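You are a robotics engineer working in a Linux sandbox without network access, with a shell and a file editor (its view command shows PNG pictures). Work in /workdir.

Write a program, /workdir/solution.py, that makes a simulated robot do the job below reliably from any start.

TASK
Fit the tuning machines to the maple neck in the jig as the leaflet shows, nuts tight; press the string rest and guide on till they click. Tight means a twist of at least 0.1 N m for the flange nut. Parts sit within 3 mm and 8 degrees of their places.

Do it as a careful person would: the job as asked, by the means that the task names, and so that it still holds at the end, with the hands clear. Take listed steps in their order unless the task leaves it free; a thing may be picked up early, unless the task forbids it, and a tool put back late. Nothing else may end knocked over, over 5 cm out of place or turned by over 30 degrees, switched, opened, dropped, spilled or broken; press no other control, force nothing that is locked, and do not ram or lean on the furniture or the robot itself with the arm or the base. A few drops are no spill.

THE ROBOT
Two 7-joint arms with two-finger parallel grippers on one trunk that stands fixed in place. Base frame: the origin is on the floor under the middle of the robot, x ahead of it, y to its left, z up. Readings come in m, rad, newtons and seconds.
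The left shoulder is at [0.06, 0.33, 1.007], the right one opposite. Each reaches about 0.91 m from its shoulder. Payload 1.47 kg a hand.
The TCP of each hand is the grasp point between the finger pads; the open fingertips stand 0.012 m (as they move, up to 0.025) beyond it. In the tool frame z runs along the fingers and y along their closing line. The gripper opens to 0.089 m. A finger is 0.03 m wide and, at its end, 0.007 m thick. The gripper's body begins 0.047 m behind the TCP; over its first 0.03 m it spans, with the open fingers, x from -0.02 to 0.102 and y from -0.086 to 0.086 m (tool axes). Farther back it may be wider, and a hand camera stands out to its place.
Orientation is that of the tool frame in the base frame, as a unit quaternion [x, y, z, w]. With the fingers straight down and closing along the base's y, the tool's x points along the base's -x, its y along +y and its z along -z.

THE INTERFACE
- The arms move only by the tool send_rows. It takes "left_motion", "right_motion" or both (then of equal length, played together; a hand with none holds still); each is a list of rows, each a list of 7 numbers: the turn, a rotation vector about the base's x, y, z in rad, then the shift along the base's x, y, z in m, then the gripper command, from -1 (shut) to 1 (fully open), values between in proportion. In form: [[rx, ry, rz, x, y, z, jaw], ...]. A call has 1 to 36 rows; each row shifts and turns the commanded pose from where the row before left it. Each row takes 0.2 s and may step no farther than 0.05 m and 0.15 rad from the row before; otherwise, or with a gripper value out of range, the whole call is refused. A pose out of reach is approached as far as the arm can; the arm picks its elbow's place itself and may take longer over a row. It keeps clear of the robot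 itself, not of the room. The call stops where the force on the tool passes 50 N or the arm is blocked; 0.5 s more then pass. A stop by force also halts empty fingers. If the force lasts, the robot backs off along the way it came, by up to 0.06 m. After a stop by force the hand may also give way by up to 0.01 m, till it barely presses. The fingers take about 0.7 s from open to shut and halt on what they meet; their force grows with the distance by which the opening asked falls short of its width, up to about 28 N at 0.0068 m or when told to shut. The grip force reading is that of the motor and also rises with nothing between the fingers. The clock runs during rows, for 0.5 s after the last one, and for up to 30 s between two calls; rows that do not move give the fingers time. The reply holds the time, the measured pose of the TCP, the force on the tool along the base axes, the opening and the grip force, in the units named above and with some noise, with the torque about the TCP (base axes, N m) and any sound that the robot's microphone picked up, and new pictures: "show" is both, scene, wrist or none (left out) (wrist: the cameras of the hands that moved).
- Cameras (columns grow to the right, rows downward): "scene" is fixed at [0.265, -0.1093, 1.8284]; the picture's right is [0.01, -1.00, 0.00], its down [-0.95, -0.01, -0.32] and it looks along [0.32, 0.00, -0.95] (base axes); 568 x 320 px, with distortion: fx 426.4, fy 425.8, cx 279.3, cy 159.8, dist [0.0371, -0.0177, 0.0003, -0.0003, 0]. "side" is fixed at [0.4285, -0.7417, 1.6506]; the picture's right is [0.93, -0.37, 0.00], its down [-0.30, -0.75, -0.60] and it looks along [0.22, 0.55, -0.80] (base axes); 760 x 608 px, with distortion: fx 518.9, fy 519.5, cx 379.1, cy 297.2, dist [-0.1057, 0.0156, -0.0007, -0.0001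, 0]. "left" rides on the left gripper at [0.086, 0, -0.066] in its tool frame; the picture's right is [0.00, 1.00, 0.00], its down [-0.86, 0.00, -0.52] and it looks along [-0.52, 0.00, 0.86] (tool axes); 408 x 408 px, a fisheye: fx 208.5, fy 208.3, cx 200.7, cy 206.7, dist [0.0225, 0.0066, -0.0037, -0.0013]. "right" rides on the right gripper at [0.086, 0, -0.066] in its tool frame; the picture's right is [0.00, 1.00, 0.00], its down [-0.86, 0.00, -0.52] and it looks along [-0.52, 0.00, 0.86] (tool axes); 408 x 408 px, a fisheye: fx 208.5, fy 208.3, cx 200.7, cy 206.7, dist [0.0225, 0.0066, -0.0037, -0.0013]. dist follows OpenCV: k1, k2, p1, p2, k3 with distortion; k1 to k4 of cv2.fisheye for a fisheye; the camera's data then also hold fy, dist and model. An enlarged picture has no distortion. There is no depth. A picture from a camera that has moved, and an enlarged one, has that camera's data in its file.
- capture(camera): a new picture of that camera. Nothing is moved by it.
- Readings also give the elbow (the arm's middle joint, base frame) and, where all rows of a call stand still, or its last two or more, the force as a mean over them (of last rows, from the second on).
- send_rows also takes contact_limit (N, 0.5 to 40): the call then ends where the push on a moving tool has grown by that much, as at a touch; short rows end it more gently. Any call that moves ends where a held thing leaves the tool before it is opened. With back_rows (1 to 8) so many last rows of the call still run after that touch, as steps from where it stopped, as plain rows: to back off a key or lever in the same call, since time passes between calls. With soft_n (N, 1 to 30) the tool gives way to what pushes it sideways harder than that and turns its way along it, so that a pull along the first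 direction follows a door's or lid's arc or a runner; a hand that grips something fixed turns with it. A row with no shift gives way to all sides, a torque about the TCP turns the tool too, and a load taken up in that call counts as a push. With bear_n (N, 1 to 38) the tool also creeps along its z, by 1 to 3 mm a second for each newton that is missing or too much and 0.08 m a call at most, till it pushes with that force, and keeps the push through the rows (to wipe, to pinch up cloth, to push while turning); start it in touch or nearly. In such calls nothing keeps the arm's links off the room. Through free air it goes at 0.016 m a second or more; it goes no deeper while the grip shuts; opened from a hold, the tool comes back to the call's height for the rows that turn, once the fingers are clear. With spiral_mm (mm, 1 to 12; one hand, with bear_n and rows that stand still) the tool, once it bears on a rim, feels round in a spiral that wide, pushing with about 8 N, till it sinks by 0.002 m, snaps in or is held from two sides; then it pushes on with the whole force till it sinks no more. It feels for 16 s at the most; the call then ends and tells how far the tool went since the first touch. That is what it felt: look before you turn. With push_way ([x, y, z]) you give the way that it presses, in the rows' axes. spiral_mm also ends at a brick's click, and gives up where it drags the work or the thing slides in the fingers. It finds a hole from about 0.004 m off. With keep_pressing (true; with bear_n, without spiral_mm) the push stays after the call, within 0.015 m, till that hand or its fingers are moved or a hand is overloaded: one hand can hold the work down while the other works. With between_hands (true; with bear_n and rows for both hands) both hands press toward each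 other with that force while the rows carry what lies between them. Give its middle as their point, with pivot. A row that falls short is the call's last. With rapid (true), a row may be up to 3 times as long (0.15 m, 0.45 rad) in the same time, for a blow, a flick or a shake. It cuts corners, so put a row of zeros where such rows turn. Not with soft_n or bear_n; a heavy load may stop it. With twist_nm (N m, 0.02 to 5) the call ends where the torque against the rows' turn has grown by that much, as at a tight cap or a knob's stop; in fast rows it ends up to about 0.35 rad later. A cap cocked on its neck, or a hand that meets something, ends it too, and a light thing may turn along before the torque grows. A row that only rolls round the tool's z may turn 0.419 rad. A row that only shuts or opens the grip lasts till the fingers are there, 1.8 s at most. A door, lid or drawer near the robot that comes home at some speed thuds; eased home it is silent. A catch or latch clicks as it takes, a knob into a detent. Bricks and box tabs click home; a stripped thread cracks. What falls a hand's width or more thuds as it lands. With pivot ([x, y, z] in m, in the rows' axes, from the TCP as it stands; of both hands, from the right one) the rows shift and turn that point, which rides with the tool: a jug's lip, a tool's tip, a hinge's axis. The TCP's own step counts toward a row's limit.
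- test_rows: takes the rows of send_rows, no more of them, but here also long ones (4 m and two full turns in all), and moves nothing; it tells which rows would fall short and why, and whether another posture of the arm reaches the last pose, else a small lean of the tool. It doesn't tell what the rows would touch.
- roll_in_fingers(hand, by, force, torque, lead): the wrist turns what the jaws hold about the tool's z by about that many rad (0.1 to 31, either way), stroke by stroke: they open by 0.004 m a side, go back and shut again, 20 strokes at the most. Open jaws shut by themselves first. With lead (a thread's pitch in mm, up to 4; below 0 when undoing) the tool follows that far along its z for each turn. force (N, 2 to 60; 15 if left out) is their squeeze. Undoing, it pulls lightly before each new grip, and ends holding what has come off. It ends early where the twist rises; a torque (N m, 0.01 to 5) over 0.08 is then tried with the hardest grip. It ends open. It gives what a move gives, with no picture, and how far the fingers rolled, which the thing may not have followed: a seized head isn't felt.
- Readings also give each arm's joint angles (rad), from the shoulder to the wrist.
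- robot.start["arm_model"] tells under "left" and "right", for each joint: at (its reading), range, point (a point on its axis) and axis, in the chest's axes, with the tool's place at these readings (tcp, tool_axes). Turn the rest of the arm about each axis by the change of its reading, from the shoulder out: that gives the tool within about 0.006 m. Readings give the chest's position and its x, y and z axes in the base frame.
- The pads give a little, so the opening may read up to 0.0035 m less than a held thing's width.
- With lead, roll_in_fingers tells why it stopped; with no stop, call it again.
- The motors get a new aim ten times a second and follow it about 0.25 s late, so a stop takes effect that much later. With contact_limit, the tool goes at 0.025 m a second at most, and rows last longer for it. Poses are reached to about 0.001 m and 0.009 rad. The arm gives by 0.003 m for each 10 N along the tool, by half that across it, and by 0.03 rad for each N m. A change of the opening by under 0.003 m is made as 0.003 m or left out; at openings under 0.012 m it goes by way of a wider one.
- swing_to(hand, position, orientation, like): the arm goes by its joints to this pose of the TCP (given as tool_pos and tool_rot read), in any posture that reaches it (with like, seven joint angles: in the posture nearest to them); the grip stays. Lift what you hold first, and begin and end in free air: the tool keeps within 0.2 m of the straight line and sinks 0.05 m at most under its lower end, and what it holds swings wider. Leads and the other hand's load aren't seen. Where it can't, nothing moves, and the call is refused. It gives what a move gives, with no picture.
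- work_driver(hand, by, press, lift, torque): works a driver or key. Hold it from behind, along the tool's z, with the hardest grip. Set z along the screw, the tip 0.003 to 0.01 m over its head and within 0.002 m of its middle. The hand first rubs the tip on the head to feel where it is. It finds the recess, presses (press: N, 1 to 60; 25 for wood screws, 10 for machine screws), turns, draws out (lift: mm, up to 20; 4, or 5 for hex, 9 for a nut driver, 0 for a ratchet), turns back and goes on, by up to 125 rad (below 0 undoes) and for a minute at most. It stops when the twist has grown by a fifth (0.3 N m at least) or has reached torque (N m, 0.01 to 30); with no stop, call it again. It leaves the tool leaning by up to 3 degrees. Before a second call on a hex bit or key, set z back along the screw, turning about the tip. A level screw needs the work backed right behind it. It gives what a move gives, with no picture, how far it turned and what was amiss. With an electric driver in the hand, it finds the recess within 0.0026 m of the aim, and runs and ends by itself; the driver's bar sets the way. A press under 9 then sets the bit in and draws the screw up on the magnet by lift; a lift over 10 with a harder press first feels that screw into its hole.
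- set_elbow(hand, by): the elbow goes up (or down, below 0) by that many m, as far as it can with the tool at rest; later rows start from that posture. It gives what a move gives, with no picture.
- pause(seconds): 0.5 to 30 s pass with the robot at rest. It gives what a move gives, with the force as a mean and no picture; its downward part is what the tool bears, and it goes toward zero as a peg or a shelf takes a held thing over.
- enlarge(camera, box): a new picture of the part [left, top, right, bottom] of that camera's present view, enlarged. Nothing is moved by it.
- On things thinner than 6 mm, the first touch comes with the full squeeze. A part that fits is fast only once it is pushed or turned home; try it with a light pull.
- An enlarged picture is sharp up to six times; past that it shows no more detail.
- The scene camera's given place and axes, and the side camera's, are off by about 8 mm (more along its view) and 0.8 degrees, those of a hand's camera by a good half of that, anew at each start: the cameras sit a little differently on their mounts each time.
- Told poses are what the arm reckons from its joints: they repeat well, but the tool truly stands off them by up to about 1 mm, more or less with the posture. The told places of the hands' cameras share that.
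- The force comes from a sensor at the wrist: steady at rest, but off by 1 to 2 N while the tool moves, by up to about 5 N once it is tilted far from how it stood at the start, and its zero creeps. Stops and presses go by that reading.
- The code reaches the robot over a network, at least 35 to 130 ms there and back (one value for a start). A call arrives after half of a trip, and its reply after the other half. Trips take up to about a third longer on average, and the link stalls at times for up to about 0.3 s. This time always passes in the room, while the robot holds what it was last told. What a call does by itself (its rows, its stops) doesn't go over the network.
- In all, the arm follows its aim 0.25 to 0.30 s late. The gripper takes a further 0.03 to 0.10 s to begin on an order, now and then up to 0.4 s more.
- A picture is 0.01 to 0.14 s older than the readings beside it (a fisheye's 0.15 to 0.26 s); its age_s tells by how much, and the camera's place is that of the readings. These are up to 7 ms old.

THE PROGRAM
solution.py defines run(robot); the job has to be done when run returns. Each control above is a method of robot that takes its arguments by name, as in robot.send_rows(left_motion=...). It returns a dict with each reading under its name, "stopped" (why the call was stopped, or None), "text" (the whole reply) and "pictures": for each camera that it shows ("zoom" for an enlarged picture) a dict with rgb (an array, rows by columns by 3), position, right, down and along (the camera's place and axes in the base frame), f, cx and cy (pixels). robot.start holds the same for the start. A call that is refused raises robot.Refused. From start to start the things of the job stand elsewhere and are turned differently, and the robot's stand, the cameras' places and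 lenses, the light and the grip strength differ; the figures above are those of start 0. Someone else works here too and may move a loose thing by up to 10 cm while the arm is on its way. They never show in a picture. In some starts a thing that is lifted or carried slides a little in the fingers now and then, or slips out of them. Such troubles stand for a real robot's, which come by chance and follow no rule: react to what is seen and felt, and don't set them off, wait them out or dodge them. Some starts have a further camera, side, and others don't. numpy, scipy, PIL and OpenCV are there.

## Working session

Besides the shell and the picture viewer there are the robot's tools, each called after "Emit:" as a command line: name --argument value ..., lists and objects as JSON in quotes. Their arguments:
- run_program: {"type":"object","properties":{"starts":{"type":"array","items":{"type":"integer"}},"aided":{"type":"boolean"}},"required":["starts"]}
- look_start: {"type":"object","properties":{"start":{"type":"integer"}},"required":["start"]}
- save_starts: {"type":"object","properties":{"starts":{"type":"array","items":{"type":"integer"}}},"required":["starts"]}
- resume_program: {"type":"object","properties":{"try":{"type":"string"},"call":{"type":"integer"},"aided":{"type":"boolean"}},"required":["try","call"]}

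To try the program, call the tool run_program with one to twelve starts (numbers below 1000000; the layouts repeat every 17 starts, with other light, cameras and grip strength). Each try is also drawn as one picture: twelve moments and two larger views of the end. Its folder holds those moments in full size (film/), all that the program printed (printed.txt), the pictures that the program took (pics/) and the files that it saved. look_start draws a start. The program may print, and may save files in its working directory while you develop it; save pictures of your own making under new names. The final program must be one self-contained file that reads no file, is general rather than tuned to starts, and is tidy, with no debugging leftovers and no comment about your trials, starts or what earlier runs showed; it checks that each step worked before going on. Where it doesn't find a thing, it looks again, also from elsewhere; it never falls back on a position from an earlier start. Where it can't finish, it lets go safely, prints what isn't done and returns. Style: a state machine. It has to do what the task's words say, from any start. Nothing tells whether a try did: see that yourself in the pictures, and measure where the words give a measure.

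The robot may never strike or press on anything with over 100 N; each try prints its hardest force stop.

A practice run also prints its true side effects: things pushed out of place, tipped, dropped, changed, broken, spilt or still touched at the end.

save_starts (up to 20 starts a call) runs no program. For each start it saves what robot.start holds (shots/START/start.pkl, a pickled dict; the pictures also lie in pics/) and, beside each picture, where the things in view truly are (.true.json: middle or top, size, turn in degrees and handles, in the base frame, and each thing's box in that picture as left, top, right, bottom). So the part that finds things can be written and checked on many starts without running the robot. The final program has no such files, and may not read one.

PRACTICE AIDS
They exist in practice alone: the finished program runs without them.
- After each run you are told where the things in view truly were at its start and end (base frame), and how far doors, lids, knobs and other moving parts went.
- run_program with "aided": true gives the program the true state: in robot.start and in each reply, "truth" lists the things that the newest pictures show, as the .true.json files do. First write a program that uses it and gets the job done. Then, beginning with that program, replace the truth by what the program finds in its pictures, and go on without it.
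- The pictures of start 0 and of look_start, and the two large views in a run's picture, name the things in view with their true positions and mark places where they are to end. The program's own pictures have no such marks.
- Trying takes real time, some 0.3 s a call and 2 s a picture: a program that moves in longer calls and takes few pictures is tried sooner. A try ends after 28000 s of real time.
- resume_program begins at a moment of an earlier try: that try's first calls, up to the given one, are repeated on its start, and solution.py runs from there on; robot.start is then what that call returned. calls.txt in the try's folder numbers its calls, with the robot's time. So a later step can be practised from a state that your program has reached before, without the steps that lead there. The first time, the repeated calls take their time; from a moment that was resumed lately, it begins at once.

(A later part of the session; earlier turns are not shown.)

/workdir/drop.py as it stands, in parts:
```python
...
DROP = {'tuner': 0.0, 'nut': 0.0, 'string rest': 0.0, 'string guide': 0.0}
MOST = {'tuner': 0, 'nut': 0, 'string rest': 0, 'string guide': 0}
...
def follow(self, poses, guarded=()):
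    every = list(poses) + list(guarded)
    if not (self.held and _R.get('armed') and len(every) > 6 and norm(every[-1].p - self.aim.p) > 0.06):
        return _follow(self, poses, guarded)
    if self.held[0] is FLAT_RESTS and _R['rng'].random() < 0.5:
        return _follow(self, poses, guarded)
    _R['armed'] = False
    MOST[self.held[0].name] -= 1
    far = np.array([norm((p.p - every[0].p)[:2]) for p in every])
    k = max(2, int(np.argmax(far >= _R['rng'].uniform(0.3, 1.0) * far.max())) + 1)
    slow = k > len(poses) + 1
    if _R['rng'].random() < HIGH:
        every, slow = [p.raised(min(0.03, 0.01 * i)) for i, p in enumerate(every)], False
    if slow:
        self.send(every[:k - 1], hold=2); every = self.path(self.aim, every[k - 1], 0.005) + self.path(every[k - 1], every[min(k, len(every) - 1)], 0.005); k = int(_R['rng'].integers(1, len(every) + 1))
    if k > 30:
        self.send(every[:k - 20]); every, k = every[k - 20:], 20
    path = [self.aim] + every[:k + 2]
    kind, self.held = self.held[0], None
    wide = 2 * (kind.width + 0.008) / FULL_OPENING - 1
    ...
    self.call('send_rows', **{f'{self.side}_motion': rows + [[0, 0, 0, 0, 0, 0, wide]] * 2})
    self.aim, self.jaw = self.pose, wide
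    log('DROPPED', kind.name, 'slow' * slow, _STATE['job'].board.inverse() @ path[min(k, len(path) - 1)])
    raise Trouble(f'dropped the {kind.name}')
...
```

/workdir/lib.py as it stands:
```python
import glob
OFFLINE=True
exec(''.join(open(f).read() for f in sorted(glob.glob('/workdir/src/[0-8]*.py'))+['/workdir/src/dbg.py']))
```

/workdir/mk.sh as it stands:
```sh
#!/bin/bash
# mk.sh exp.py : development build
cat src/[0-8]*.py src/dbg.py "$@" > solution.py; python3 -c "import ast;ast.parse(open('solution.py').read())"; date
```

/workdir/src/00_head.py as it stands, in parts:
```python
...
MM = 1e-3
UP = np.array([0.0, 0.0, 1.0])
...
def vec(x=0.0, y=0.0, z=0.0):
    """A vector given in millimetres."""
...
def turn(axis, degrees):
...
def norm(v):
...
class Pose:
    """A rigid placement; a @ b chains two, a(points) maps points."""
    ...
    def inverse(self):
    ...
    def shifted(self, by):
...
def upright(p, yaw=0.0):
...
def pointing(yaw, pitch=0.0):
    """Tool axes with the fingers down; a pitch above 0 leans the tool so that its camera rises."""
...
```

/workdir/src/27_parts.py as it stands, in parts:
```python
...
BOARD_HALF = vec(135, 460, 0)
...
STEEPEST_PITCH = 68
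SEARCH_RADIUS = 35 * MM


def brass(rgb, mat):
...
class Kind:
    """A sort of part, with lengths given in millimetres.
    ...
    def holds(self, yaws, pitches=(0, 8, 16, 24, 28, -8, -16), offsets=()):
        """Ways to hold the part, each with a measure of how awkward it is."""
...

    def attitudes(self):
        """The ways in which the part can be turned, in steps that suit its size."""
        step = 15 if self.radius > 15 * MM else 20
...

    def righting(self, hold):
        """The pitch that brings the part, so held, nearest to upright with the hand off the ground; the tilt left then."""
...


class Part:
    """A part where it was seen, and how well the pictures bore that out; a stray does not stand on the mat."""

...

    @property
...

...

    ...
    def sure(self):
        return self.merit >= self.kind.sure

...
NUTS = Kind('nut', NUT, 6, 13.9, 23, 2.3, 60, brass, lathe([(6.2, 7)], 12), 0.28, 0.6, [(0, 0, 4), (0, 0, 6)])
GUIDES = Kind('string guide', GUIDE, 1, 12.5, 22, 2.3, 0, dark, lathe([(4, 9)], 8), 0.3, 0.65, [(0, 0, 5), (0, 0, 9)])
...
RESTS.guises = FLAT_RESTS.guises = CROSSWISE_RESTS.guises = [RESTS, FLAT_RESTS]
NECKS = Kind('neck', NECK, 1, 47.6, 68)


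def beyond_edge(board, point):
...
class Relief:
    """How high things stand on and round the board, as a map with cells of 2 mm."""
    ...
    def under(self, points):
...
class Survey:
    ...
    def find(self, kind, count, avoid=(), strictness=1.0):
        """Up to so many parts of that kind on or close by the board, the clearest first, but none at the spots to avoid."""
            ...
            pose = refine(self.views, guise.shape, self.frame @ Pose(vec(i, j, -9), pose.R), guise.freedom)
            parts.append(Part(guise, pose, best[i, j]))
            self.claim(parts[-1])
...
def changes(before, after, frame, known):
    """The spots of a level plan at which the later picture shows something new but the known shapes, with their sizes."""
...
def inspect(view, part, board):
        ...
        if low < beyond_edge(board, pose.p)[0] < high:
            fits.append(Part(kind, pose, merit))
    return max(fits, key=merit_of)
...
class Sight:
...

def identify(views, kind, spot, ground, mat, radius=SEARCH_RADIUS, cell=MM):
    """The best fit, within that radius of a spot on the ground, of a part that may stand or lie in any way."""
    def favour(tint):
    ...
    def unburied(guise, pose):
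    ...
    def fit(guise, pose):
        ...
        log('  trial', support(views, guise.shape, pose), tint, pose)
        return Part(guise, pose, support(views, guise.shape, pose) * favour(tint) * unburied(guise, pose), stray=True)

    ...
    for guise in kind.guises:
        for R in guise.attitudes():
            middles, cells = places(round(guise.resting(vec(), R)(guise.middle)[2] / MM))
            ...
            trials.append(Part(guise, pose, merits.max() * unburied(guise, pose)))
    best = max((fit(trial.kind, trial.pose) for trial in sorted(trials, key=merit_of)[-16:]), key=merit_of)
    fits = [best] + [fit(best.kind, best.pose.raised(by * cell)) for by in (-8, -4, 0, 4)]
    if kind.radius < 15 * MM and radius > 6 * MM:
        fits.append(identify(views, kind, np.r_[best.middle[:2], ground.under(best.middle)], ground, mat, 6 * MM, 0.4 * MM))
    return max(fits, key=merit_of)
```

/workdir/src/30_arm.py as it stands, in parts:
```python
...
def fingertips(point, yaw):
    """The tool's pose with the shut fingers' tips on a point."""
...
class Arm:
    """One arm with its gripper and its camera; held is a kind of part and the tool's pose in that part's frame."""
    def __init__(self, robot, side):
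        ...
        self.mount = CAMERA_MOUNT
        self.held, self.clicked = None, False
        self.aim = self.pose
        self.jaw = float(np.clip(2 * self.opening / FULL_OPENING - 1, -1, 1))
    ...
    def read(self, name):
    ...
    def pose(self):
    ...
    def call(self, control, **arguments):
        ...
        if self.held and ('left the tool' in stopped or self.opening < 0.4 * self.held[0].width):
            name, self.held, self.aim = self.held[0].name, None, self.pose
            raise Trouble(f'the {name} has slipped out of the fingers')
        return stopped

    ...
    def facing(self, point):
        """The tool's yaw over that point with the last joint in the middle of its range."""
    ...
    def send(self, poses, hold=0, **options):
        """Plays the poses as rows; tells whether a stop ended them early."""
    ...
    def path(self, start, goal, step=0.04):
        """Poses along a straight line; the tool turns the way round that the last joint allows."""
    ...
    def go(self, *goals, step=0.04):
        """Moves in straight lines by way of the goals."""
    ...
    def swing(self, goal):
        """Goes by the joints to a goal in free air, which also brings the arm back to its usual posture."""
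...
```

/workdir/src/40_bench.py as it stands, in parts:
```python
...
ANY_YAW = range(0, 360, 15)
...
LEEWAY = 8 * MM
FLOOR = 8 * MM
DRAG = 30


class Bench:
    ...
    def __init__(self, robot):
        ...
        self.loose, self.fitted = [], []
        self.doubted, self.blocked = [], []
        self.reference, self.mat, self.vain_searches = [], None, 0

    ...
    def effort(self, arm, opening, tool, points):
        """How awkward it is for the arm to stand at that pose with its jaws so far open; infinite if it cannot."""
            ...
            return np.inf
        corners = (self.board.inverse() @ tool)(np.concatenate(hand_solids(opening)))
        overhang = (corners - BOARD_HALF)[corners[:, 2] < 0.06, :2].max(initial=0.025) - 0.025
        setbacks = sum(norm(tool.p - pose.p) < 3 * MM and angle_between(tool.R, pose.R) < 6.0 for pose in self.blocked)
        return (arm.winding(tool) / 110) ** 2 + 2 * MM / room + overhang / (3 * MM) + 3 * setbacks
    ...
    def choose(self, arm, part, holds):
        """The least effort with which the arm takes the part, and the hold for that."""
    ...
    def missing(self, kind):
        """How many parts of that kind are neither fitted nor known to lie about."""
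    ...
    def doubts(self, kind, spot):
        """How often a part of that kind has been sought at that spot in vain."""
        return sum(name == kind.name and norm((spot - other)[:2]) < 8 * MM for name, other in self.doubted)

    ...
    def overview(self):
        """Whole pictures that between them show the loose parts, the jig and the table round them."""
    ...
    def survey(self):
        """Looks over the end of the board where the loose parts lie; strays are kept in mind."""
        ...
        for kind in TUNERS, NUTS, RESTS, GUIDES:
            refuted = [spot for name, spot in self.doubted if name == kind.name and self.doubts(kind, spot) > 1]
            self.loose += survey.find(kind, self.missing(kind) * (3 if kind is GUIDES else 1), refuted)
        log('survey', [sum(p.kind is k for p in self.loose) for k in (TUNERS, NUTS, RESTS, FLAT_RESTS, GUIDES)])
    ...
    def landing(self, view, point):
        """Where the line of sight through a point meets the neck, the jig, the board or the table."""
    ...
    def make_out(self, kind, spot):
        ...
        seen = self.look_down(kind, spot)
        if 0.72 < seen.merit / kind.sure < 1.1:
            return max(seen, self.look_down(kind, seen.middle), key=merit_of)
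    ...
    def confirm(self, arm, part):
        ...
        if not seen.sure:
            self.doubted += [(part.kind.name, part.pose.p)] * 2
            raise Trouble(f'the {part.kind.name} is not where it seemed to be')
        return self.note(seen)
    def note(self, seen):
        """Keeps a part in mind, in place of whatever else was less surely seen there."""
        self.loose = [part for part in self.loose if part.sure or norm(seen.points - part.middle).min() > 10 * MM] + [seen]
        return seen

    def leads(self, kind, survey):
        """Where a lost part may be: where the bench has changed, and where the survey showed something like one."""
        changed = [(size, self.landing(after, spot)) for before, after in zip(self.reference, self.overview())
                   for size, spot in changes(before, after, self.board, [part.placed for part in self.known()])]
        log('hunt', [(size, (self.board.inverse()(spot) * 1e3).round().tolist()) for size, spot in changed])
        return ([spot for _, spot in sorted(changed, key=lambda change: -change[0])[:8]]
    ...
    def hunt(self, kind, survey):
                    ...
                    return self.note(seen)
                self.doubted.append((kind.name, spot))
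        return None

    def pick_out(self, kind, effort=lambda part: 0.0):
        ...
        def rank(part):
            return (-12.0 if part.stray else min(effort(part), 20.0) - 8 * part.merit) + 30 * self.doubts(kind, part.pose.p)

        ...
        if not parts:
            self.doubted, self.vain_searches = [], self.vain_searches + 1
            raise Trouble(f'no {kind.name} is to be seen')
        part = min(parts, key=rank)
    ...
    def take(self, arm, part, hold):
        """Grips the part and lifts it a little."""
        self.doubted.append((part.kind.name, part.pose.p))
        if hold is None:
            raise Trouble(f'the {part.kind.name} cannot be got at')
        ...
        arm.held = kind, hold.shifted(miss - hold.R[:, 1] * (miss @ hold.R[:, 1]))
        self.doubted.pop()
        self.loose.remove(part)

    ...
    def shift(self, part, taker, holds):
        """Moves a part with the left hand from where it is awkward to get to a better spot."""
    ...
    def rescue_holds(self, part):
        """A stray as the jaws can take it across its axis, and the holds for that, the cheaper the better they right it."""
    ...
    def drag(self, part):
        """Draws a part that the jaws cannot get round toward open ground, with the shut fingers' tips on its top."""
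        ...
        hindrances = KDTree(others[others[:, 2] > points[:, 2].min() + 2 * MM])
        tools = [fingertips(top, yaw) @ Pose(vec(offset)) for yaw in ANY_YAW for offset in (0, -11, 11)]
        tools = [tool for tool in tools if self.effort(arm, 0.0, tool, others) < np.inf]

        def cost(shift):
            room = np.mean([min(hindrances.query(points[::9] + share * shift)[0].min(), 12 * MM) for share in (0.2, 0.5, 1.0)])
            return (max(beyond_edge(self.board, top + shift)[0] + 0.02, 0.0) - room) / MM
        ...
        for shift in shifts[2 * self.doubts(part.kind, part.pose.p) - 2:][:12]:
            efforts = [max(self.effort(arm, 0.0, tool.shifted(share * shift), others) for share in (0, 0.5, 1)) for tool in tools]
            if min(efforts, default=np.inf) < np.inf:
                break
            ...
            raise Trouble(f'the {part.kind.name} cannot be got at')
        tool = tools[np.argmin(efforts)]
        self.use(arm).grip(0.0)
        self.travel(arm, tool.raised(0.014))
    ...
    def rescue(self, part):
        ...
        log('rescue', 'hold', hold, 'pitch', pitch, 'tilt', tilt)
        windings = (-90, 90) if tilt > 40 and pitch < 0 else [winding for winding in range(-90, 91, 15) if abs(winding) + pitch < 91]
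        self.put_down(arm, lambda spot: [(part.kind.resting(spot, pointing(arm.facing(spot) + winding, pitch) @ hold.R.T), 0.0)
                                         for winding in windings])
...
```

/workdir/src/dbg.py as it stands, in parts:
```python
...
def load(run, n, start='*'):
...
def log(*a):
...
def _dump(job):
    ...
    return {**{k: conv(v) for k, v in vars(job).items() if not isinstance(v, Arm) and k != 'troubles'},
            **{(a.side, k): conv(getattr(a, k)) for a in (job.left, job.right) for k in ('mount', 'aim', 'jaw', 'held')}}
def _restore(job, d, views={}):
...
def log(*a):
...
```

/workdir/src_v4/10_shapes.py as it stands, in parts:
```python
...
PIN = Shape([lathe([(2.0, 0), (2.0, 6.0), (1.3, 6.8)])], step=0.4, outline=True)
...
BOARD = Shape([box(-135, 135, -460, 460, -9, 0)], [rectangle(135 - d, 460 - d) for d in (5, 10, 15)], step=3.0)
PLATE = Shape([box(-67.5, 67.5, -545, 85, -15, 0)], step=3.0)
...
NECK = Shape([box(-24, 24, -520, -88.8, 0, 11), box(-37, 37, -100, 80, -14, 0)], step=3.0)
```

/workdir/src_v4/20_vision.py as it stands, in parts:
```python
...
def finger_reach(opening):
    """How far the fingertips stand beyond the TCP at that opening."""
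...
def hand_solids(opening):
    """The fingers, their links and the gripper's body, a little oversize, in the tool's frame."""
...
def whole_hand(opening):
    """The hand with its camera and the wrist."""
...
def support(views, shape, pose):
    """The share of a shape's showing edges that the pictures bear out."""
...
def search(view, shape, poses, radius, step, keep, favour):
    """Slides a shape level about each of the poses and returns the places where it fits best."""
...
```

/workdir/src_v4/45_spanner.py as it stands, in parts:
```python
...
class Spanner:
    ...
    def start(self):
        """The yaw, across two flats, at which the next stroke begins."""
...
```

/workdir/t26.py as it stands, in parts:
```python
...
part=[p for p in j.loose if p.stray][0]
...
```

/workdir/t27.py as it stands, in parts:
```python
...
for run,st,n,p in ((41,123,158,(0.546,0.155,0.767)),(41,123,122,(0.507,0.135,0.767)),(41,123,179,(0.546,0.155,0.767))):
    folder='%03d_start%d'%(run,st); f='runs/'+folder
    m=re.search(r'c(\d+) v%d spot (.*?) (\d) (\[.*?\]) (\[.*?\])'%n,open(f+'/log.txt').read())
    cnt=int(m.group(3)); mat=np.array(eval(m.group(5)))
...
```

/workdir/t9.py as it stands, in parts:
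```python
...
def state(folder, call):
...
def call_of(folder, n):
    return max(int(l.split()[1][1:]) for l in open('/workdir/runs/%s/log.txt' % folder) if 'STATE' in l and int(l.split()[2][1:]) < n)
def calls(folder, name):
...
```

```bash
cd /workdir; export OMP_NUM_THREADS=1 OPENBLAS_NUM_THREADS=1; python3 - <<'E'
import re
p='src/27_parts.py'; s=open(p).read()
old=s[s.index("    def attitudes(self):"):s.index("    def righting(self, hold):")]
new='''    def attitudes(self, step):
        """The ways in which the part can be turned, in steps of that many degrees."""
        for tilt in range(0, self.most_tilt + 1, min(step, 15)):
            count = max(1, round(360 * np.sin(np.radians(tilt)) / step))
            for yaw, roll in itertools.product(np.arange(count) * 360 / count, range(0, self.period or 1, step)):
                yield Rotation.from_euler('ZXZ', (yaw, tilt, roll), degrees=True).as_matrix()

'''
s=s.replace(old,new)
s=s.replace("radius=SEARCH_RADIUS, cell=MM):","radius=SEARCH_RADIUS, cell=MM, step=15):")
s=s.replace("for R in guise.attitudes():","for R in guise.attitudes(step):")
s=s.replace("ground, mat, 6 * MM, 0.4 * MM))","ground, mat, 6 * MM, FINE[0] * MM, FINE[1]))")
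s=s.replace("SEARCH_RADIUS = 35 * MM\n","SEARCH_RADIUS = 35 * MM\nimport os; FINE = eval(os.environ.get('FINE', '0.5, 12'))\n")
open(p,'w').write(s)
E
for f in "0.5,12" "0.6,15" "0.4,10"; do echo $f; (FINE=$f NEAR=1 python3 t23.py 41 0/2 123 > /tmp/a.txt &  FINE=$f NEAR=1 python3 t23.py 41 1/2 123 > /tmp/b.txt; wait); sort -n -k1 -k2 /tmp/a.txt /tmp/b.txt | awk '{printf "%s:%s%s(%s) ", $2,$7,$8,$NF}'; echo; done
```

```text
0.5,12
98:0.65OK(4s) 101:0.57OK(5s) 122:0.28xx(5s) 125:0.14xx(5s) 128:0.48OK(5s) 131:0.15xx(5s) 145:0.59OK(5s) 148:0.66OK(6s) 158:0.28xx(5s) 161:0.28xx(5s) 179:0.25xx(5s) 
0.6,15
98:0.65OK(4s) 101:0.57OK(4s) 122:0.28xx(4s) 125:0.17xx(4s) 128:0.48OK(3s) 131:0.16xx(3s) 145:0.59OK(3s) 148:0.66OK(3s) 158:0.28xx(3s) 161:0.28xx(3s) 179:0.40xx(3s) 
0.4,10
98:0.65OK(5s) 101:0.57OK(5s) 122:0.54OK(6s) 125:0.14xx(7s) 128:0.48OK(5s) 131:0.16xx(6s) 145:0.59OK(6s) 148:0.66OK(7s) 158:0.54OK(7s) 161:0.50OK(7s) 179:0.27xx(7s) 
```

```bash
cd /workdir; export OMP_NUM_THREADS=1 OPENBLAS_NUM_THREADS=1; cat > /tmp/t.py <<'E'
import sys; sys.path.insert(0,'/workdir')
from t9 import *
import lib
src=open('src/27_parts.py').read(); code=src[src.index('def identify'):].replace("    best = max((fit(","    print(cell, spot*1e3, [(round(float(t.merit),2),round(t.pose.tilt),round(t.pose.yaw)) for t in sorted(trials,key=merit_of)[-16:][::-1]], [(round(float(t.merit),2),round(t.pose.tilt),round(t.pose.yaw), (t.middle*1e3).round()) for t in sorted(trials,key=merit_of)[::-1] if 95<t.pose.tilt<110][:3])\n    best = max((fit(")
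exec(code,lib.__dict__); lib.log=lambda *a:None
run,st,n=41,123,179; folder='%03d_start%d'%(run,st); f='runs/'+folder
m=re.search(r'c(\d+) v%d spot (.*?) (\d) (\[.*?\]) (\[.*?\])'%n,open(f+'/log.txt').read())
c,name,cnt=int(m.group(1)),m.group(2),int(m.group(3))
j=state(folder,call_of(folder,n)); kind=NUTS
spot=j.board(np.array(eval(m.group(4)))*MM); mat=np.array(eval(m.group(5)))
ground = Relief(j.board, [(NECK, j.neck), (PLATE, j.jig), (BOARD, j.board)]); spot=np.r_[spot[:2],ground.under(spot)]
views=[load(run,x,st) for x in range(n-cnt+1,n+1)]
s=lib.identify(views,kind,spot,ground,mat)
E
FINE=0.4,10 python3 /tmp/t.py
```

```text
0.001 [547.1036 160.8258 758.6   ] [(0.58, 180, -195), (0.58, 180, -180), (0.58, 165, -31), (0.57, 180, -225), (0.57, 180, -210), (0.57, 165, -256), (0.57, 0, 45), (0.56, 165, -46), (0.56, 165, 14), (0.55, 165, 74), (0.55, 165, 29), (0.55, 150, 11), (0.55, 165, -16), (0.55, 165, -226), (0.54, 165, -240), (0.54, 165, 0)] [(0.33, 105, -52, array([545., 156., 768.])), (0.33, 105, -179, array([545., 153., 768.])), (0.31, 105, 23, array([545., 156., 768.]))]
0.0004 [545.2025 154.4841 758.6   ] [(0.51, 180, -230), (0.5, 180, -200), (0.5, 180, -210), (0.49, 170, -200), (0.49, 180, -180), (0.49, 170, -260), (0.49, 170, -180), (0.49, 170, -20), (0.48, 170, 30), (0.48, 170, -250), (0.48, 170, 90), (0.48, 170, -240), (0.48, 160, 58), (0.48, 20, 52), (0.48, 10, 50), (0.48, 160, 49)] [(0.47, 100, -193, array([546., 154., 768.])), (0.47, 110, -174, array([545., 154., 768.])), (0.47, 100, -202, array([546., 154., 768.]))]
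```

```bash
cd /workdir; export OMP_NUM_THREADS=1 OPENBLAS_NUM_THREADS=1; python3 - <<'E'
p='src/27_parts.py'; s=open(p).read()
s=s.replace("""    best = max((fit(trial.kind, trial.pose) for trial in sorted(trials, key=merit_of)[-16:]), key=merit_of)
""","""    trials.sort(key=merit_of)
    best_by_tilt = {round(trial.pose.tilt): trial for trial in trials[:-10]}
    best = max((fit(trial.kind, trial.pose) for trial in [*trials[-10:], *best_by_tilt.values()]), key=merit_of)
""")
open(p,'w').write(s)
E
for f in "0.4,15" "0.4,12"; do echo $f; (FINE=$f NEAR=1 python3 t23.py 41 0/2 123 119 > /tmp/a.txt &  FINE=$f NEAR=1 python3 t23.py 41 1/2 123 119 > /tmp/b.txt; wait); sort -n -k1 -k2 /tmp/a.txt /tmp/b.txt | awk '{printf "%s:%s%s(%s) ", $2,$7,$8,$NF}'; echo; done
```

```text
0.4,15
118:0.16xx(7s) 120:0.15xx(5s) 158:0.62OK(6s) 177:0.55OK(6s) 188:0.64OK(4s) 197:0.64OK(4s) 199:0.61OK(5s) 230:0.63OK(4s) 279:0.66OK(4s) 288:0.64OK(4s) 307:0.63OK(5s) 310:0.58OK(5s) 320:0.63OK(5s) 331:0.62OK(5s) 363:0.61OK(5s) 366:0.65OK(7s) 98:0.65OK(6s) 101:0.57OK(7s) 122:0.55OK(7s) 125:0.15xx(8s) 128:0.49OK(6s) 131:0.14xx(6s) 145:0.59OK(6s) 148:0.66OK(6s) 158:0.55OK(6s) 161:0.51OK(6s) 179:0.52OK(5s) 
0.4,12
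118:0.17xx(7s) 120:0.15xx(4s) 158:0.62OK(6s) 177:0.55OK(6s) 188:0.65OK(4s) 197:0.64OK(5s) 199:0.61OK(4s) 230:0.64OK(4s) 279:0.66OK(5s) 288:0.64OK(5s) 307:0.63OK(6s) 310:0.58OK(6s) 320:0.63OK(6s) 331:0.61OK(5s) 363:0.61OK(6s) 366:0.65OK(6s) 98:0.65OK(7s) 101:0.57OK(5s) 122:0.54OK(8s) 125:0.15xx(6s) 128:0.48OK(9s) 131:0.15xx(6s) 145:0.59OK(8s) 148:0.66OK(6s) 158:0.55OK(8s) 161:0.51OK(6s) 179:0.52OK(8s) 
```

```bash
cd /workdir; python3 - <<'E'
p='src/27_parts.py'; s=open(p).read()
old=s[s.index("    def attitudes(self, step):"):s.index("    def righting(self, hold):")]
new='''    def attitudes(self, step=15):
        """The ways in which the part can be turned, in steps of that many degrees."""
        for tilt in range(0, self.most_tilt + 1, step):
            count = max(1, round(360 * np.sin(np.radians(tilt)) / step))
            for yaw, roll in itertools.product(np.arange(count) * 360 / count, range(0, self.period or 1, step)):
                yield Rotation.from_euler('ZXZ', (yaw, tilt, roll), degrees=True).as_matrix()

'''
s=s.replace(old,new)
s=s.replace("radius=SEARCH_RADIUS, cell=MM, step=15):","radius=SEARCH_RADIUS, cell=MM):")
s=s.replace("guise.attitudes(step)","guise.attitudes()")
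s=s.replace("FINE[0] * MM, FINE[1]))","0.4 * MM))")
s=s.replace("import os; FINE = eval(os.environ.get('FINE', '0.5, 12'))\n","")
open(p,'w').write(s)
E
cat > /tmp/e.py <<'E'
def run(robot):
    arm = Arm(robot, 'left'); right = Arm(robot, 'right')
    right.go(Pose(right.shoulder + vec(340, 0, 80), pointing(180)))
    print([np.round(np.degrees(r)).tolist() for r in robot.start['arm_model']['left']['range']])
    for x, y in ((0.44, 0.16), (0.52, 0.13), (0.58, 0.2)):
        spot = np.array([x, y, 0.79 if x < 0.45 else 0.835])
        for winding in (-45, -20, 0, 20, 45, 70):
            yaw = arm.facing(spot) + winding
            arm.swing(Pose(spot + 0.08 * UP, pointing(arm.facing(spot))))
            arm.go(Pose(spot + 0.02 * UP, pointing(yaw)))
            out = []
            for pitch in (25, 35, 45, 52, 60, 68):
                arm.send(arm.path(arm.aim, Pose(spot, pointing(yaw, pitch))), hold=1)
                q = np.degrees(arm.read('joint angles'))
                out.append('%d:%.2f(%d,%d)' % (pitch, arm.read('elbow')[1], q[4], q[5]))
                if arm.read('elbow')[1] > 0.46: break
            arm.go(Pose(spot + 0.04 * UP, pointing(yaw)))
            print('%.2f' % norm((spot - arm.shoulder)[:2]), winding, ' '.join(out), 'back %.2f' % arm.read('elbow')[1])
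E
./mk.sh /tmp/e.py
```

```text
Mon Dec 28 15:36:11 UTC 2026
```

Emit:
run_program --starts '[0]'

```text
start 0: the program crashed; ended at 225 s after 131 calls; force stops 0; side effects: none; picture: runs/042_start0/film.png
truly, at the start (base frame, m): tuning machine middle [0.752, 0.276, 0.781], turned -84.0 degrees; tuning machine middle [0.752, 0.205, 0.781], turned -98.0 degrees; tuning machine middle [0.752, 0.139, 0.781], turned -87.0 degrees; tuning machine middle [0.669, 0.271, 0.781], turned -165.0 degrees; tuning machine middle [0.682, 0.189, 0.781], turned -81.0 degrees; tuning machine middle [0.666, 0.127, 0.781], turned 145.0 degrees; maple neck middle [0.587, -0.273, 0.784], turned -90.0 degrees; flange nut middle [0.613, 0.29, 0.763], turned -90.0 degrees; flange nut middle [0.613, 0.244, 0.763], turned -73.0 degrees; flange nut middle [0.613, 0.198, 0.763], turned -56.0 degrees; flange nut middle [0.567, 0.27, 0.763], turned -39.0 degrees; flange nut middle [0.554, 0.227, 0.763], turned 79.0 degrees; flange nut middle [0.587, 0.153, 0.763], turned -38.0 degrees; bone string rest middle [0.531, 0.172, 0.762], turned 152.0 degrees; string guide middle [0.596, 0.111, 0.765], turned -173.0 degrees; neck kit board middle [0.665, -0.14, 0.76], turned -90.0 degrees
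truly, at the end (base frame, m): tuning machine middle [0.752, 0.276, 0.781], turned -84.0 degrees; tuning machine middle [0.752, 0.205, 0.781], turned -98.0 degrees; tuning machine middle [0.752, 0.139, 0.781], turned -87.0 degrees; tuning machine middle [0.669, 0.271, 0.781], turned -165.0 degrees; tuning machine middle [0.682, 0.189, 0.781], turned -81.0 degrees; tuning machine middle [0.666, 0.127, 0.781], turned 145.0 degrees; maple neck middle [0.589, -0.278, 0.784], turned -94.0 degrees; flange nut middle [0.613, 0.29, 0.763], turned -90.0 degrees; flange nut middle [0.613, 0.244, 0.763], turned -73.0 degrees; flange nut middle [0.613, 0.198, 0.763], turned -56.0 degrees; flange nut middle [0.567, 0.27, 0.763], turned -39.0 degrees; flange nut middle [0.554, 0.227, 0.763], turned 79.0 degrees; flange nut middle [0.587, 0.153, 0.763], turned -38.0 degrees; bone string rest middle [0.531, 0.172, 0.762], turned 152.0 degrees; string guide middle [0.596, 0.111, 0.765], turned -173.0 degrees; label cassette middle [0.87, 0.22, 0.774], turned -90.0 degrees
[[-175.0, 175.0], [-116.0, 118.0], [-175.0, 175.0], [-3.0, 181.0], [-175.0, 175.0], [-95.0, 178.0], [-175.0, 175.0]]
0.42 -45 25:0.30(62,19) 35:0.31(84,25) 45:0.32(95,35) 52:0.32(100,43) 60:0.33(102,53) 68:0.34(102,64) back 0.30
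0.42 -20 25:0.30(78,2) 35:0.30(125,9) 45:0.31(138,22) 52:0.32(142,33) 60:0.32(142,46) 68:0.31(142,61) back 0.31
0.42 0 25:0.30(-6,-10) 35:0.28(-5,-31) 45:0.25(-3,-52) 52:0.22(-2,-67) 60:0.20(0,-83) 68:0.04(11,-89) back 0.08
0.42 20 25:0.29(-80,3) 35:0.29(-123,10) 45:0.29(-137,23) 52:0.29(-141,34) 60:0.27(-143,47) 68:0.26(-142,61) back 0.30
0.42 45 25:0.29(-62,18) 35:0.28(-84,24) 45:0.27(-96,35) 52:0.26(-99,42) 60:0.24(-101,52) 68:0.21(-102,61) back 0.30
0.42 70 25:0.27(-44,31) 35:0.25(-56,37) 45:0.23(-63,46) 52:0.21(-66,52) 60:0.19(-67,58) 68:0.16(-68,65) back 0.30
0.50 -45 25:0.31(40,24) 35:0.31(63,24) 45:0.32(82,30) 52:0.33(90,37) 60:0.34(97,45) 68:0.35(100,54) back 0.30
0.50 -20 25:0.30(34,9) 35:0.31(86,3) 45:0.31(125,12) 52:0.32(135,21) 60:0.32(140,34) 68:0.33(142,46) back 0.29
0.50 0 25:0.29(0,4) 35:0.29(0,-14) 45:0.28(0,-33) 52:0.27(0,-46) 60:0.26(0,-62) 68:0.24(0,-76) back 0.29
0.50 20 25:0.29(-36,10) 35:0.27(-85,3) 45:0.27(-125,12) 52:0.27(-135,22) 60:0.26(-141,34) 68:0.25(-143,46) back 0.27
0.50 45 25:0.27(-41,24) 35:0.27(-64,25) 45:0.26(-83,31) 52:0.25(-91,37) 60:0.23(-97,46) 68:0.21(-101,55) back 0.28
0.50 70 25:0.25(-33,40) 35:0.24(-46,43) 45:0.22(-56,49) 52:0.21(-61,54) 60:0.19(-66,60) 68:0.17(-68,66) back 0.28
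Traceback (most recent call last):
  File "solution.py", line 2267, in run
    arm.go(Pose(spot + 0.04 * UP, pointing(yaw)))
    ~~~~~~^^^^^^^^^^^^^^^^^^^^^^^^^^^^^^^^^^^^^^^
  File "solution.py", line 946, in go
    self.follow(poses)
    ~~~~~~~~~~~^^^^^^^
  File "solution.py", line 938, in follow
    raise Trouble(f'the {self.side} arm was stopped on its way')
<run_path>.Trouble: the left arm was stopped on its way
```

```bash
cd /workdir; cp -r src src_v5; python3 - <<'E'
def edit(p, *pairs):
    s=open(p).read()
    for a,b in pairs:
        assert s.count(a)==1,(p,a,s.count(a))
        s=s.replace(a,b)
    open(p,'w').write(s)
edit('src/27_parts.py',
("SEARCH_RADIUS = 35 * MM\n","SEARCH_RADIUS = 35 * MM\nSURE_FROM_ALL_SIDES = 0.43\n"),
('''    """A part where it was seen, and how well the pictures bore that out; a stray does not stand on the mat."""''',
 '''    """A part where it was seen, and how surely: from a merit of 1 on beyond doubt. A stray does not stand on the mat."""'''),
("return self.merit >= self.kind.sure","return self.merit >= 1.0"),
("parts.append(Part(guise, pose, best[i, j]))","parts.append(Part(guise, pose, best[i, j] / kind.sure))"),
("fits.append(Part(kind, pose, merit))","fits.append(Part(kind, pose, merit / kind.sure))"),
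("        return Part(guise, pose, support(views, guise.shape, pose) * favour(tint) * unburied(guise, pose), stray=True)",
 "        merit = support(views, guise.shape, pose) * favour(tint) * unburied(guise, pose)\n        return Part(guise, pose, merit / SURE_FROM_ALL_SIDES, stray=True)"),
("NECKS = Kind('neck', NECK, 1, 47.6, 68)\n","NECKS = Kind('neck', NECK, 1, 47.6, 68)\nPROD = Kind('point for the shut fingers', PIN, 0, 0.0, 0.0)\n"),
)
edit('src/30_arm.py',
("        self.held, self.clicked = None, False\n","        self.held, self.lost_at, self.clicked = None, None, False\n"),
("            name, self.held, self.aim = self.held[0].name, None, self.pose\n",
 "            name, self.held, self.aim = self.held[0].name, None, self.pose\n            self.lost_at = self.pose(finger_reach(0.0) * UP)\n"),
)
edit('src/40_bench.py',
("FLOOR = 8 * MM\n","FLOOR = 8 * MM\nCLUTTER_GAP, CLUTTER_HEIGHT = 0.025, 0.085\n"),
("        self.doubted, self.blocked = [], []\n","        self.refuted, self.fumbled, self.blocked = [], [], []\n"),
("""        corners = (self.board.inverse() @ tool)(np.concatenate(hand_solids(opening)))
        overhang = (corners - BOARD_HALF)[corners[:, 2] < 0.06, :2].max(initial=0.025) - 0.025
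        setbacks = sum(norm(tool.p - pose.p) < 3 * MM and""",
"""        hand = (self.board.inverse() @ tool)(whole_hand(opening).points)
        overhang = np.minimum((hand - BOARD_HALF)[:, :2].max(1) - CLUTTER_GAP, CLUTTER_HEIGHT - hand[:, 2]).max(initial=0.0)
        setbacks = sum(norm(tool.p - pose.p) < 15 * MM and"""),
('''        """How often a part of that kind has been sought at that spot in vain."""
        return sum(name == kind.name and norm((spot - other)[:2]) < 8 * MM for name, other in self.doubted)''',
'''        """How often a part of that kind has been looked for or reached for at that spot in vain."""
        return sum(name == kind.name and norm((spot - other)[:2]) < 8 * MM for name, other in self.refuted + self.fumbled)'''),
("""            refuted = [spot for name, spot in self.doubted if name == kind.name and self.doubts(kind, spot) > 1]
            self.loose += survey.find(kind, self.missing(kind) * (3 if kind is GUIDES else 1), refuted)""",
"""            avoid = [spot for _, spot in self.refuted + self.fumbled if self.doubts(kind, spot) > 1]
            self.loose += survey.find(kind, self.missing(kind) * (3 if kind is GUIDES else 1), avoid)"""),
("if 0.72 < seen.merit / kind.sure < 1.1:","if 0.6 < seen.merit < 1.15:"),
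("            self.doubted += [(part.kind.name, part.pose.p)] * 2\n","            self.refuted += [(part.kind.name, part.pose.p)] * 2\n"),
("""        self.loose = [part for part in self.loose if part.sure or norm(seen.points - part.middle).min() > 10 * MM] + [seen]
""","""        self.loose = [part for part in self.loose if part.sure or norm(seen.points - part.middle).min() > 10 * MM] + [seen]
        self.refuted = [(name, spot) for name, spot in self.refuted if norm((spot - seen.pose.p)[:2]) > 10 * MM]
"""),
('''        """Where a lost part may be: where the bench has changed, and where the survey showed something like one."""
        changed = [(size, self.landing(after, spot)) for before, after in zip(self.reference, self.overview())
                   for size, spot in changes(before, after, self.board, [part.placed for part in self.known()])]
''','''        """Where a lost part may be: under where it slipped, where the bench has changed, where the survey hints at one."""
        known = [part.placed for part in self.known() if part.kind.name == kind.name or part in self.loose]
        changed = [(size, self.landing(after, spot)) for before, after in zip(self.reference, self.overview())
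                   for size, spot in changes(before, after, self.board, known)]
        changed += [(80, arm.lost_at) for arm in (self.left, self.right) if arm.lost_at is not None]
'''),
("                self.doubted.append((kind.name, spot))\n","                self.refuted.append((kind.name, spot))\n"),
("min(effort(part), 20.0) - 8 * part.merit)","min(effort(part), 20.0) - 4 * part.merit)"),
("            self.doubted, self.vain_searches = [], self.vain_searches + 1\n","            self.refuted, self.vain_searches = [], self.vain_searches + 1\n"),
("""        self.doubted.append((part.kind.name, part.pose.p))
        if hold is None:""","""        self.fumbled.append((part.kind.name, part.pose.p))
        if hold is None:"""),
("        self.doubted.pop()\n","        arm.lost_at = None\n        self.fumbled.pop()\n"),
("""        tools = [fingertips(top, yaw) @ Pose(vec(offset)) for yaw in ANY_YAW for offset in (0, -11, 11)]
        tools = [tool for tool in tools if self.effort(arm, 0.0, tool, others) < np.inf]
""","""        tools = [(Pose(top) @ hold, cost) for hold, cost in PROD.holds(ANY_YAW, (0, 12, 26), (-11, 11))]
        tools = [(tool, cost) for tool, cost in tools if self.effort(arm, 0.0, tool, others) < np.inf]
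"""),
("        def cost(shift):\n","        def drawback(shift):\n"),
("""        self.doubted.append((part.kind.name, part.pose.p))
        shifts = sorted((turn('z', way) @ vec(DRAG) for way in ANY_YAW), key=cost)""",
"""        self.fumbled.append((part.kind.name, part.pose.p))
        shifts = sorted((turn('z', way) @ vec(DRAG) for way in ANY_YAW), key=drawback)"""),
("""            efforts = [max(self.effort(arm, 0.0, tool.shifted(share * shift), others) for share in (0, 0.5, 1)) for tool in tools]
""","""            efforts = [cost + max(self.effort(arm, 0.0, tool.shifted(share * shift), others) for share in (0, 0.5, 1))
                       for tool, cost in tools]
"""),
("        tool = tools[np.argmin(efforts)]\n","        tool, _ = tools[np.argmin(efforts)]\n"),
("""        windings = (-90, 90) if tilt > 40 and pitch < 0 else [winding for winding in range(-90, 91, 15) if abs(winding) + pitch < 91]
""","""        windings = (-30, 30, 45) if pitch > 30 else (-90, 90) if tilt > 40 and pitch < 0 else range(-60, 61, 15)
"""),
)
edit('drop.py',("    self.aim, self.jaw = self.pose, wide\n","    self.aim, self.jaw, self.lost_at = self.pose, wide, path[min(k + 1, len(path) - 1)](finger_reach(0.0) * UP)\n"))
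edit('src/dbg.py',("('mount', 'aim', 'jaw', 'held')","('mount', 'aim', 'jaw', 'held', 'lost_at')"))
E
grep -n "doubted" src/*.py t9.py t26.py; cat t9.py t26.py
```

```text
from lib import *
from lib import _restore
import pickle,re
class Fake:
    Refused = KeyError
    def __init__(s, n): s.start = pickle.load(open('/workdir/shots/%d/start.pkl' % (n % 17), 'rb'))
def state(folder, call):
    name, d = pickle.load(open('/workdir/runs/%s/s%04d.pkl' % (folder, call), 'rb'))
    j = Job(Fake(int(re.search(r'start(\d+)', folder).group(1))))
    _restore(j, {k: v for k, v in d.items() if k not in ('reference', 'resume')}); return j
def call_of(folder, n):
    return max(int(l.split()[1][1:]) for l in open('/workdir/runs/%s/log.txt' % folder) if 'STATE' in l and int(l.split()[2][1:]) < n)
def calls(folder, name):
    return [int(l.split()[1][1:]) for l in open('/workdir/runs/%s/log.txt' % folder) if 'STATE ' + name in l]
from t9 import *
import lib,time
f='040_start106'; j=state(f,call_of(f,67)); 
print([(p.stray,j.board.inverse()@p.pose) for p in j.loose if p.kind is TUNERS])
part=[p for p in j.loose if p.stray][0]
p,holds=j.rescue_holds(part); print(len(holds), j.choose(j.left,p,holds))
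pts=j.obstacles()
print(sorted([round(j.left.clearance(p.pose@h,p.kind.opening,pts)*1e3,1) for h,c in holds])[-10:])
pts=j.obstacles(but=part)
print(sorted([round(j.left.clearance(p.pose@h,p.kind.opening,pts)*1e3,1) for h,c in holds])[-10:])
print(j.board.inverse()(part.pose(TUNERS.waists))*1e3, j.board.R.T@part.pose.R)
class Stop(Exception): pass
def use(a): raise Stop
j.use=use
t=time.time()
import sys
try: j.drag(part)
except Stop:
    l=sys.exc_info()[2].tb_next.tb_frame.f_locals; print(l['shift']*1e3, j.board.inverse()@l['tool'], time.time()-t)
```

```bash
cd /workdir; export OMP_NUM_THREADS=1 OPENBLAS_NUM_THREADS=1; cat > t28.py <<'E'
from t9 import *
import lib,time,sys
class Stop(Exception): pass
def use(a): raise Stop
f='041_start119'; j=state(f,call_of(f,199)); j.use=use
part=Part(NUTS,j.board@Pose(vec(64,133.9,49.1),Rotation.from_euler('ZXZ',(104,98,0),degrees=True).as_matrix()),1.2,True); j.loose.append(part)
t=time.time(); print(j.choose(j.left,*j.rescue_holds(part)), time.time()-t)
try: j.drag(part)
except Stop:
    l=sys.exc_info()[2].tb_next.tb_frame.f_locals; print(l['shift']*1e3, j.board.inverse()@l['tool'], time.time()-t)
f='041_start130'; j=state(f,call_of(f,126)); j.use=use
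part=Part(NUTS,j.board@upright(vec(144.1,427.2,-9),-11),1.2); j.loose.append(part)
j.take=lambda arm,part,hold: print(j.board.inverse()@part.pose@hold, j.choose(arm,part,[(hold,0)])[0]) or use(0)
try: j.shift(part,j.left,[])
except Stop: pass
e,h=j.choose(j.left,*j.rescue_holds(part)); print(e,j.board.inverse()@part.pose@h)
E
python3 t28.py; cat > /tmp/x.py <<'E'
END_AT, LIMIT, HIGH, TIGHTEN = None, 2100, 0.3, 1
DROP['nut'], MOST['nut'] = 0.5, 2
DROP['string guide'], MOST['string guide'] = 0.9, 1
DROP['string rest'], MOST['string rest'] = 0.6, 1
E
./mk.sh drop.py /tmp/x.py
```

```text
(np.float64(19.535369561671036), <[0.0, 22.2, 3.8] yaw 90.0 tilt 66.0>) 0.08338069915771484
[-15.     -25.9808   0.    ] <[69.2, 131.7, 83.9] yaw 135.2 tilt 168.0> 0.3511931896209717
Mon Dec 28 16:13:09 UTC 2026Traceback (most recent call last):
  File "/workdir/t28.py", line 14, in <module>
    try: j.shift(part,j.left,[])
         ~~~~~~~^^^^^^^^^^^^^^^^
  File "<string>", line 1394, in shift
  File "<string>", line 1435, in drag
lib.Trouble: the nut cannot be got at
```

```bash
cd /workdir; export OMP_NUM_THREADS=1 OPENBLAS_NUM_THREADS=1; sed -i 's/-11),1.2); j.loose.append(part)/-11),1.2); j.loose=[p for p in j.loose if norm(p.pose.p-part.pose.p)>0.02]+[part]/' t28.py; python3 t28.py
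```

```text
(np.float64(19.535369561671036), <[0.0, 22.2, 3.8] yaw 90.0 tilt 66.0>) 0.08461451530456543
[-15.     -25.9808   0.    ] <[69.2, 131.7, 83.9] yaw 135.2 tilt 168.0> 0.3664529323577881
<[146.6, 427.2, 21.7] yaw -180.0 tilt 164.0> 4.8350080191212985
9.550919900339142 <[149.8, 427.2, 20.7] yaw -179.8 tilt 164.0>
```

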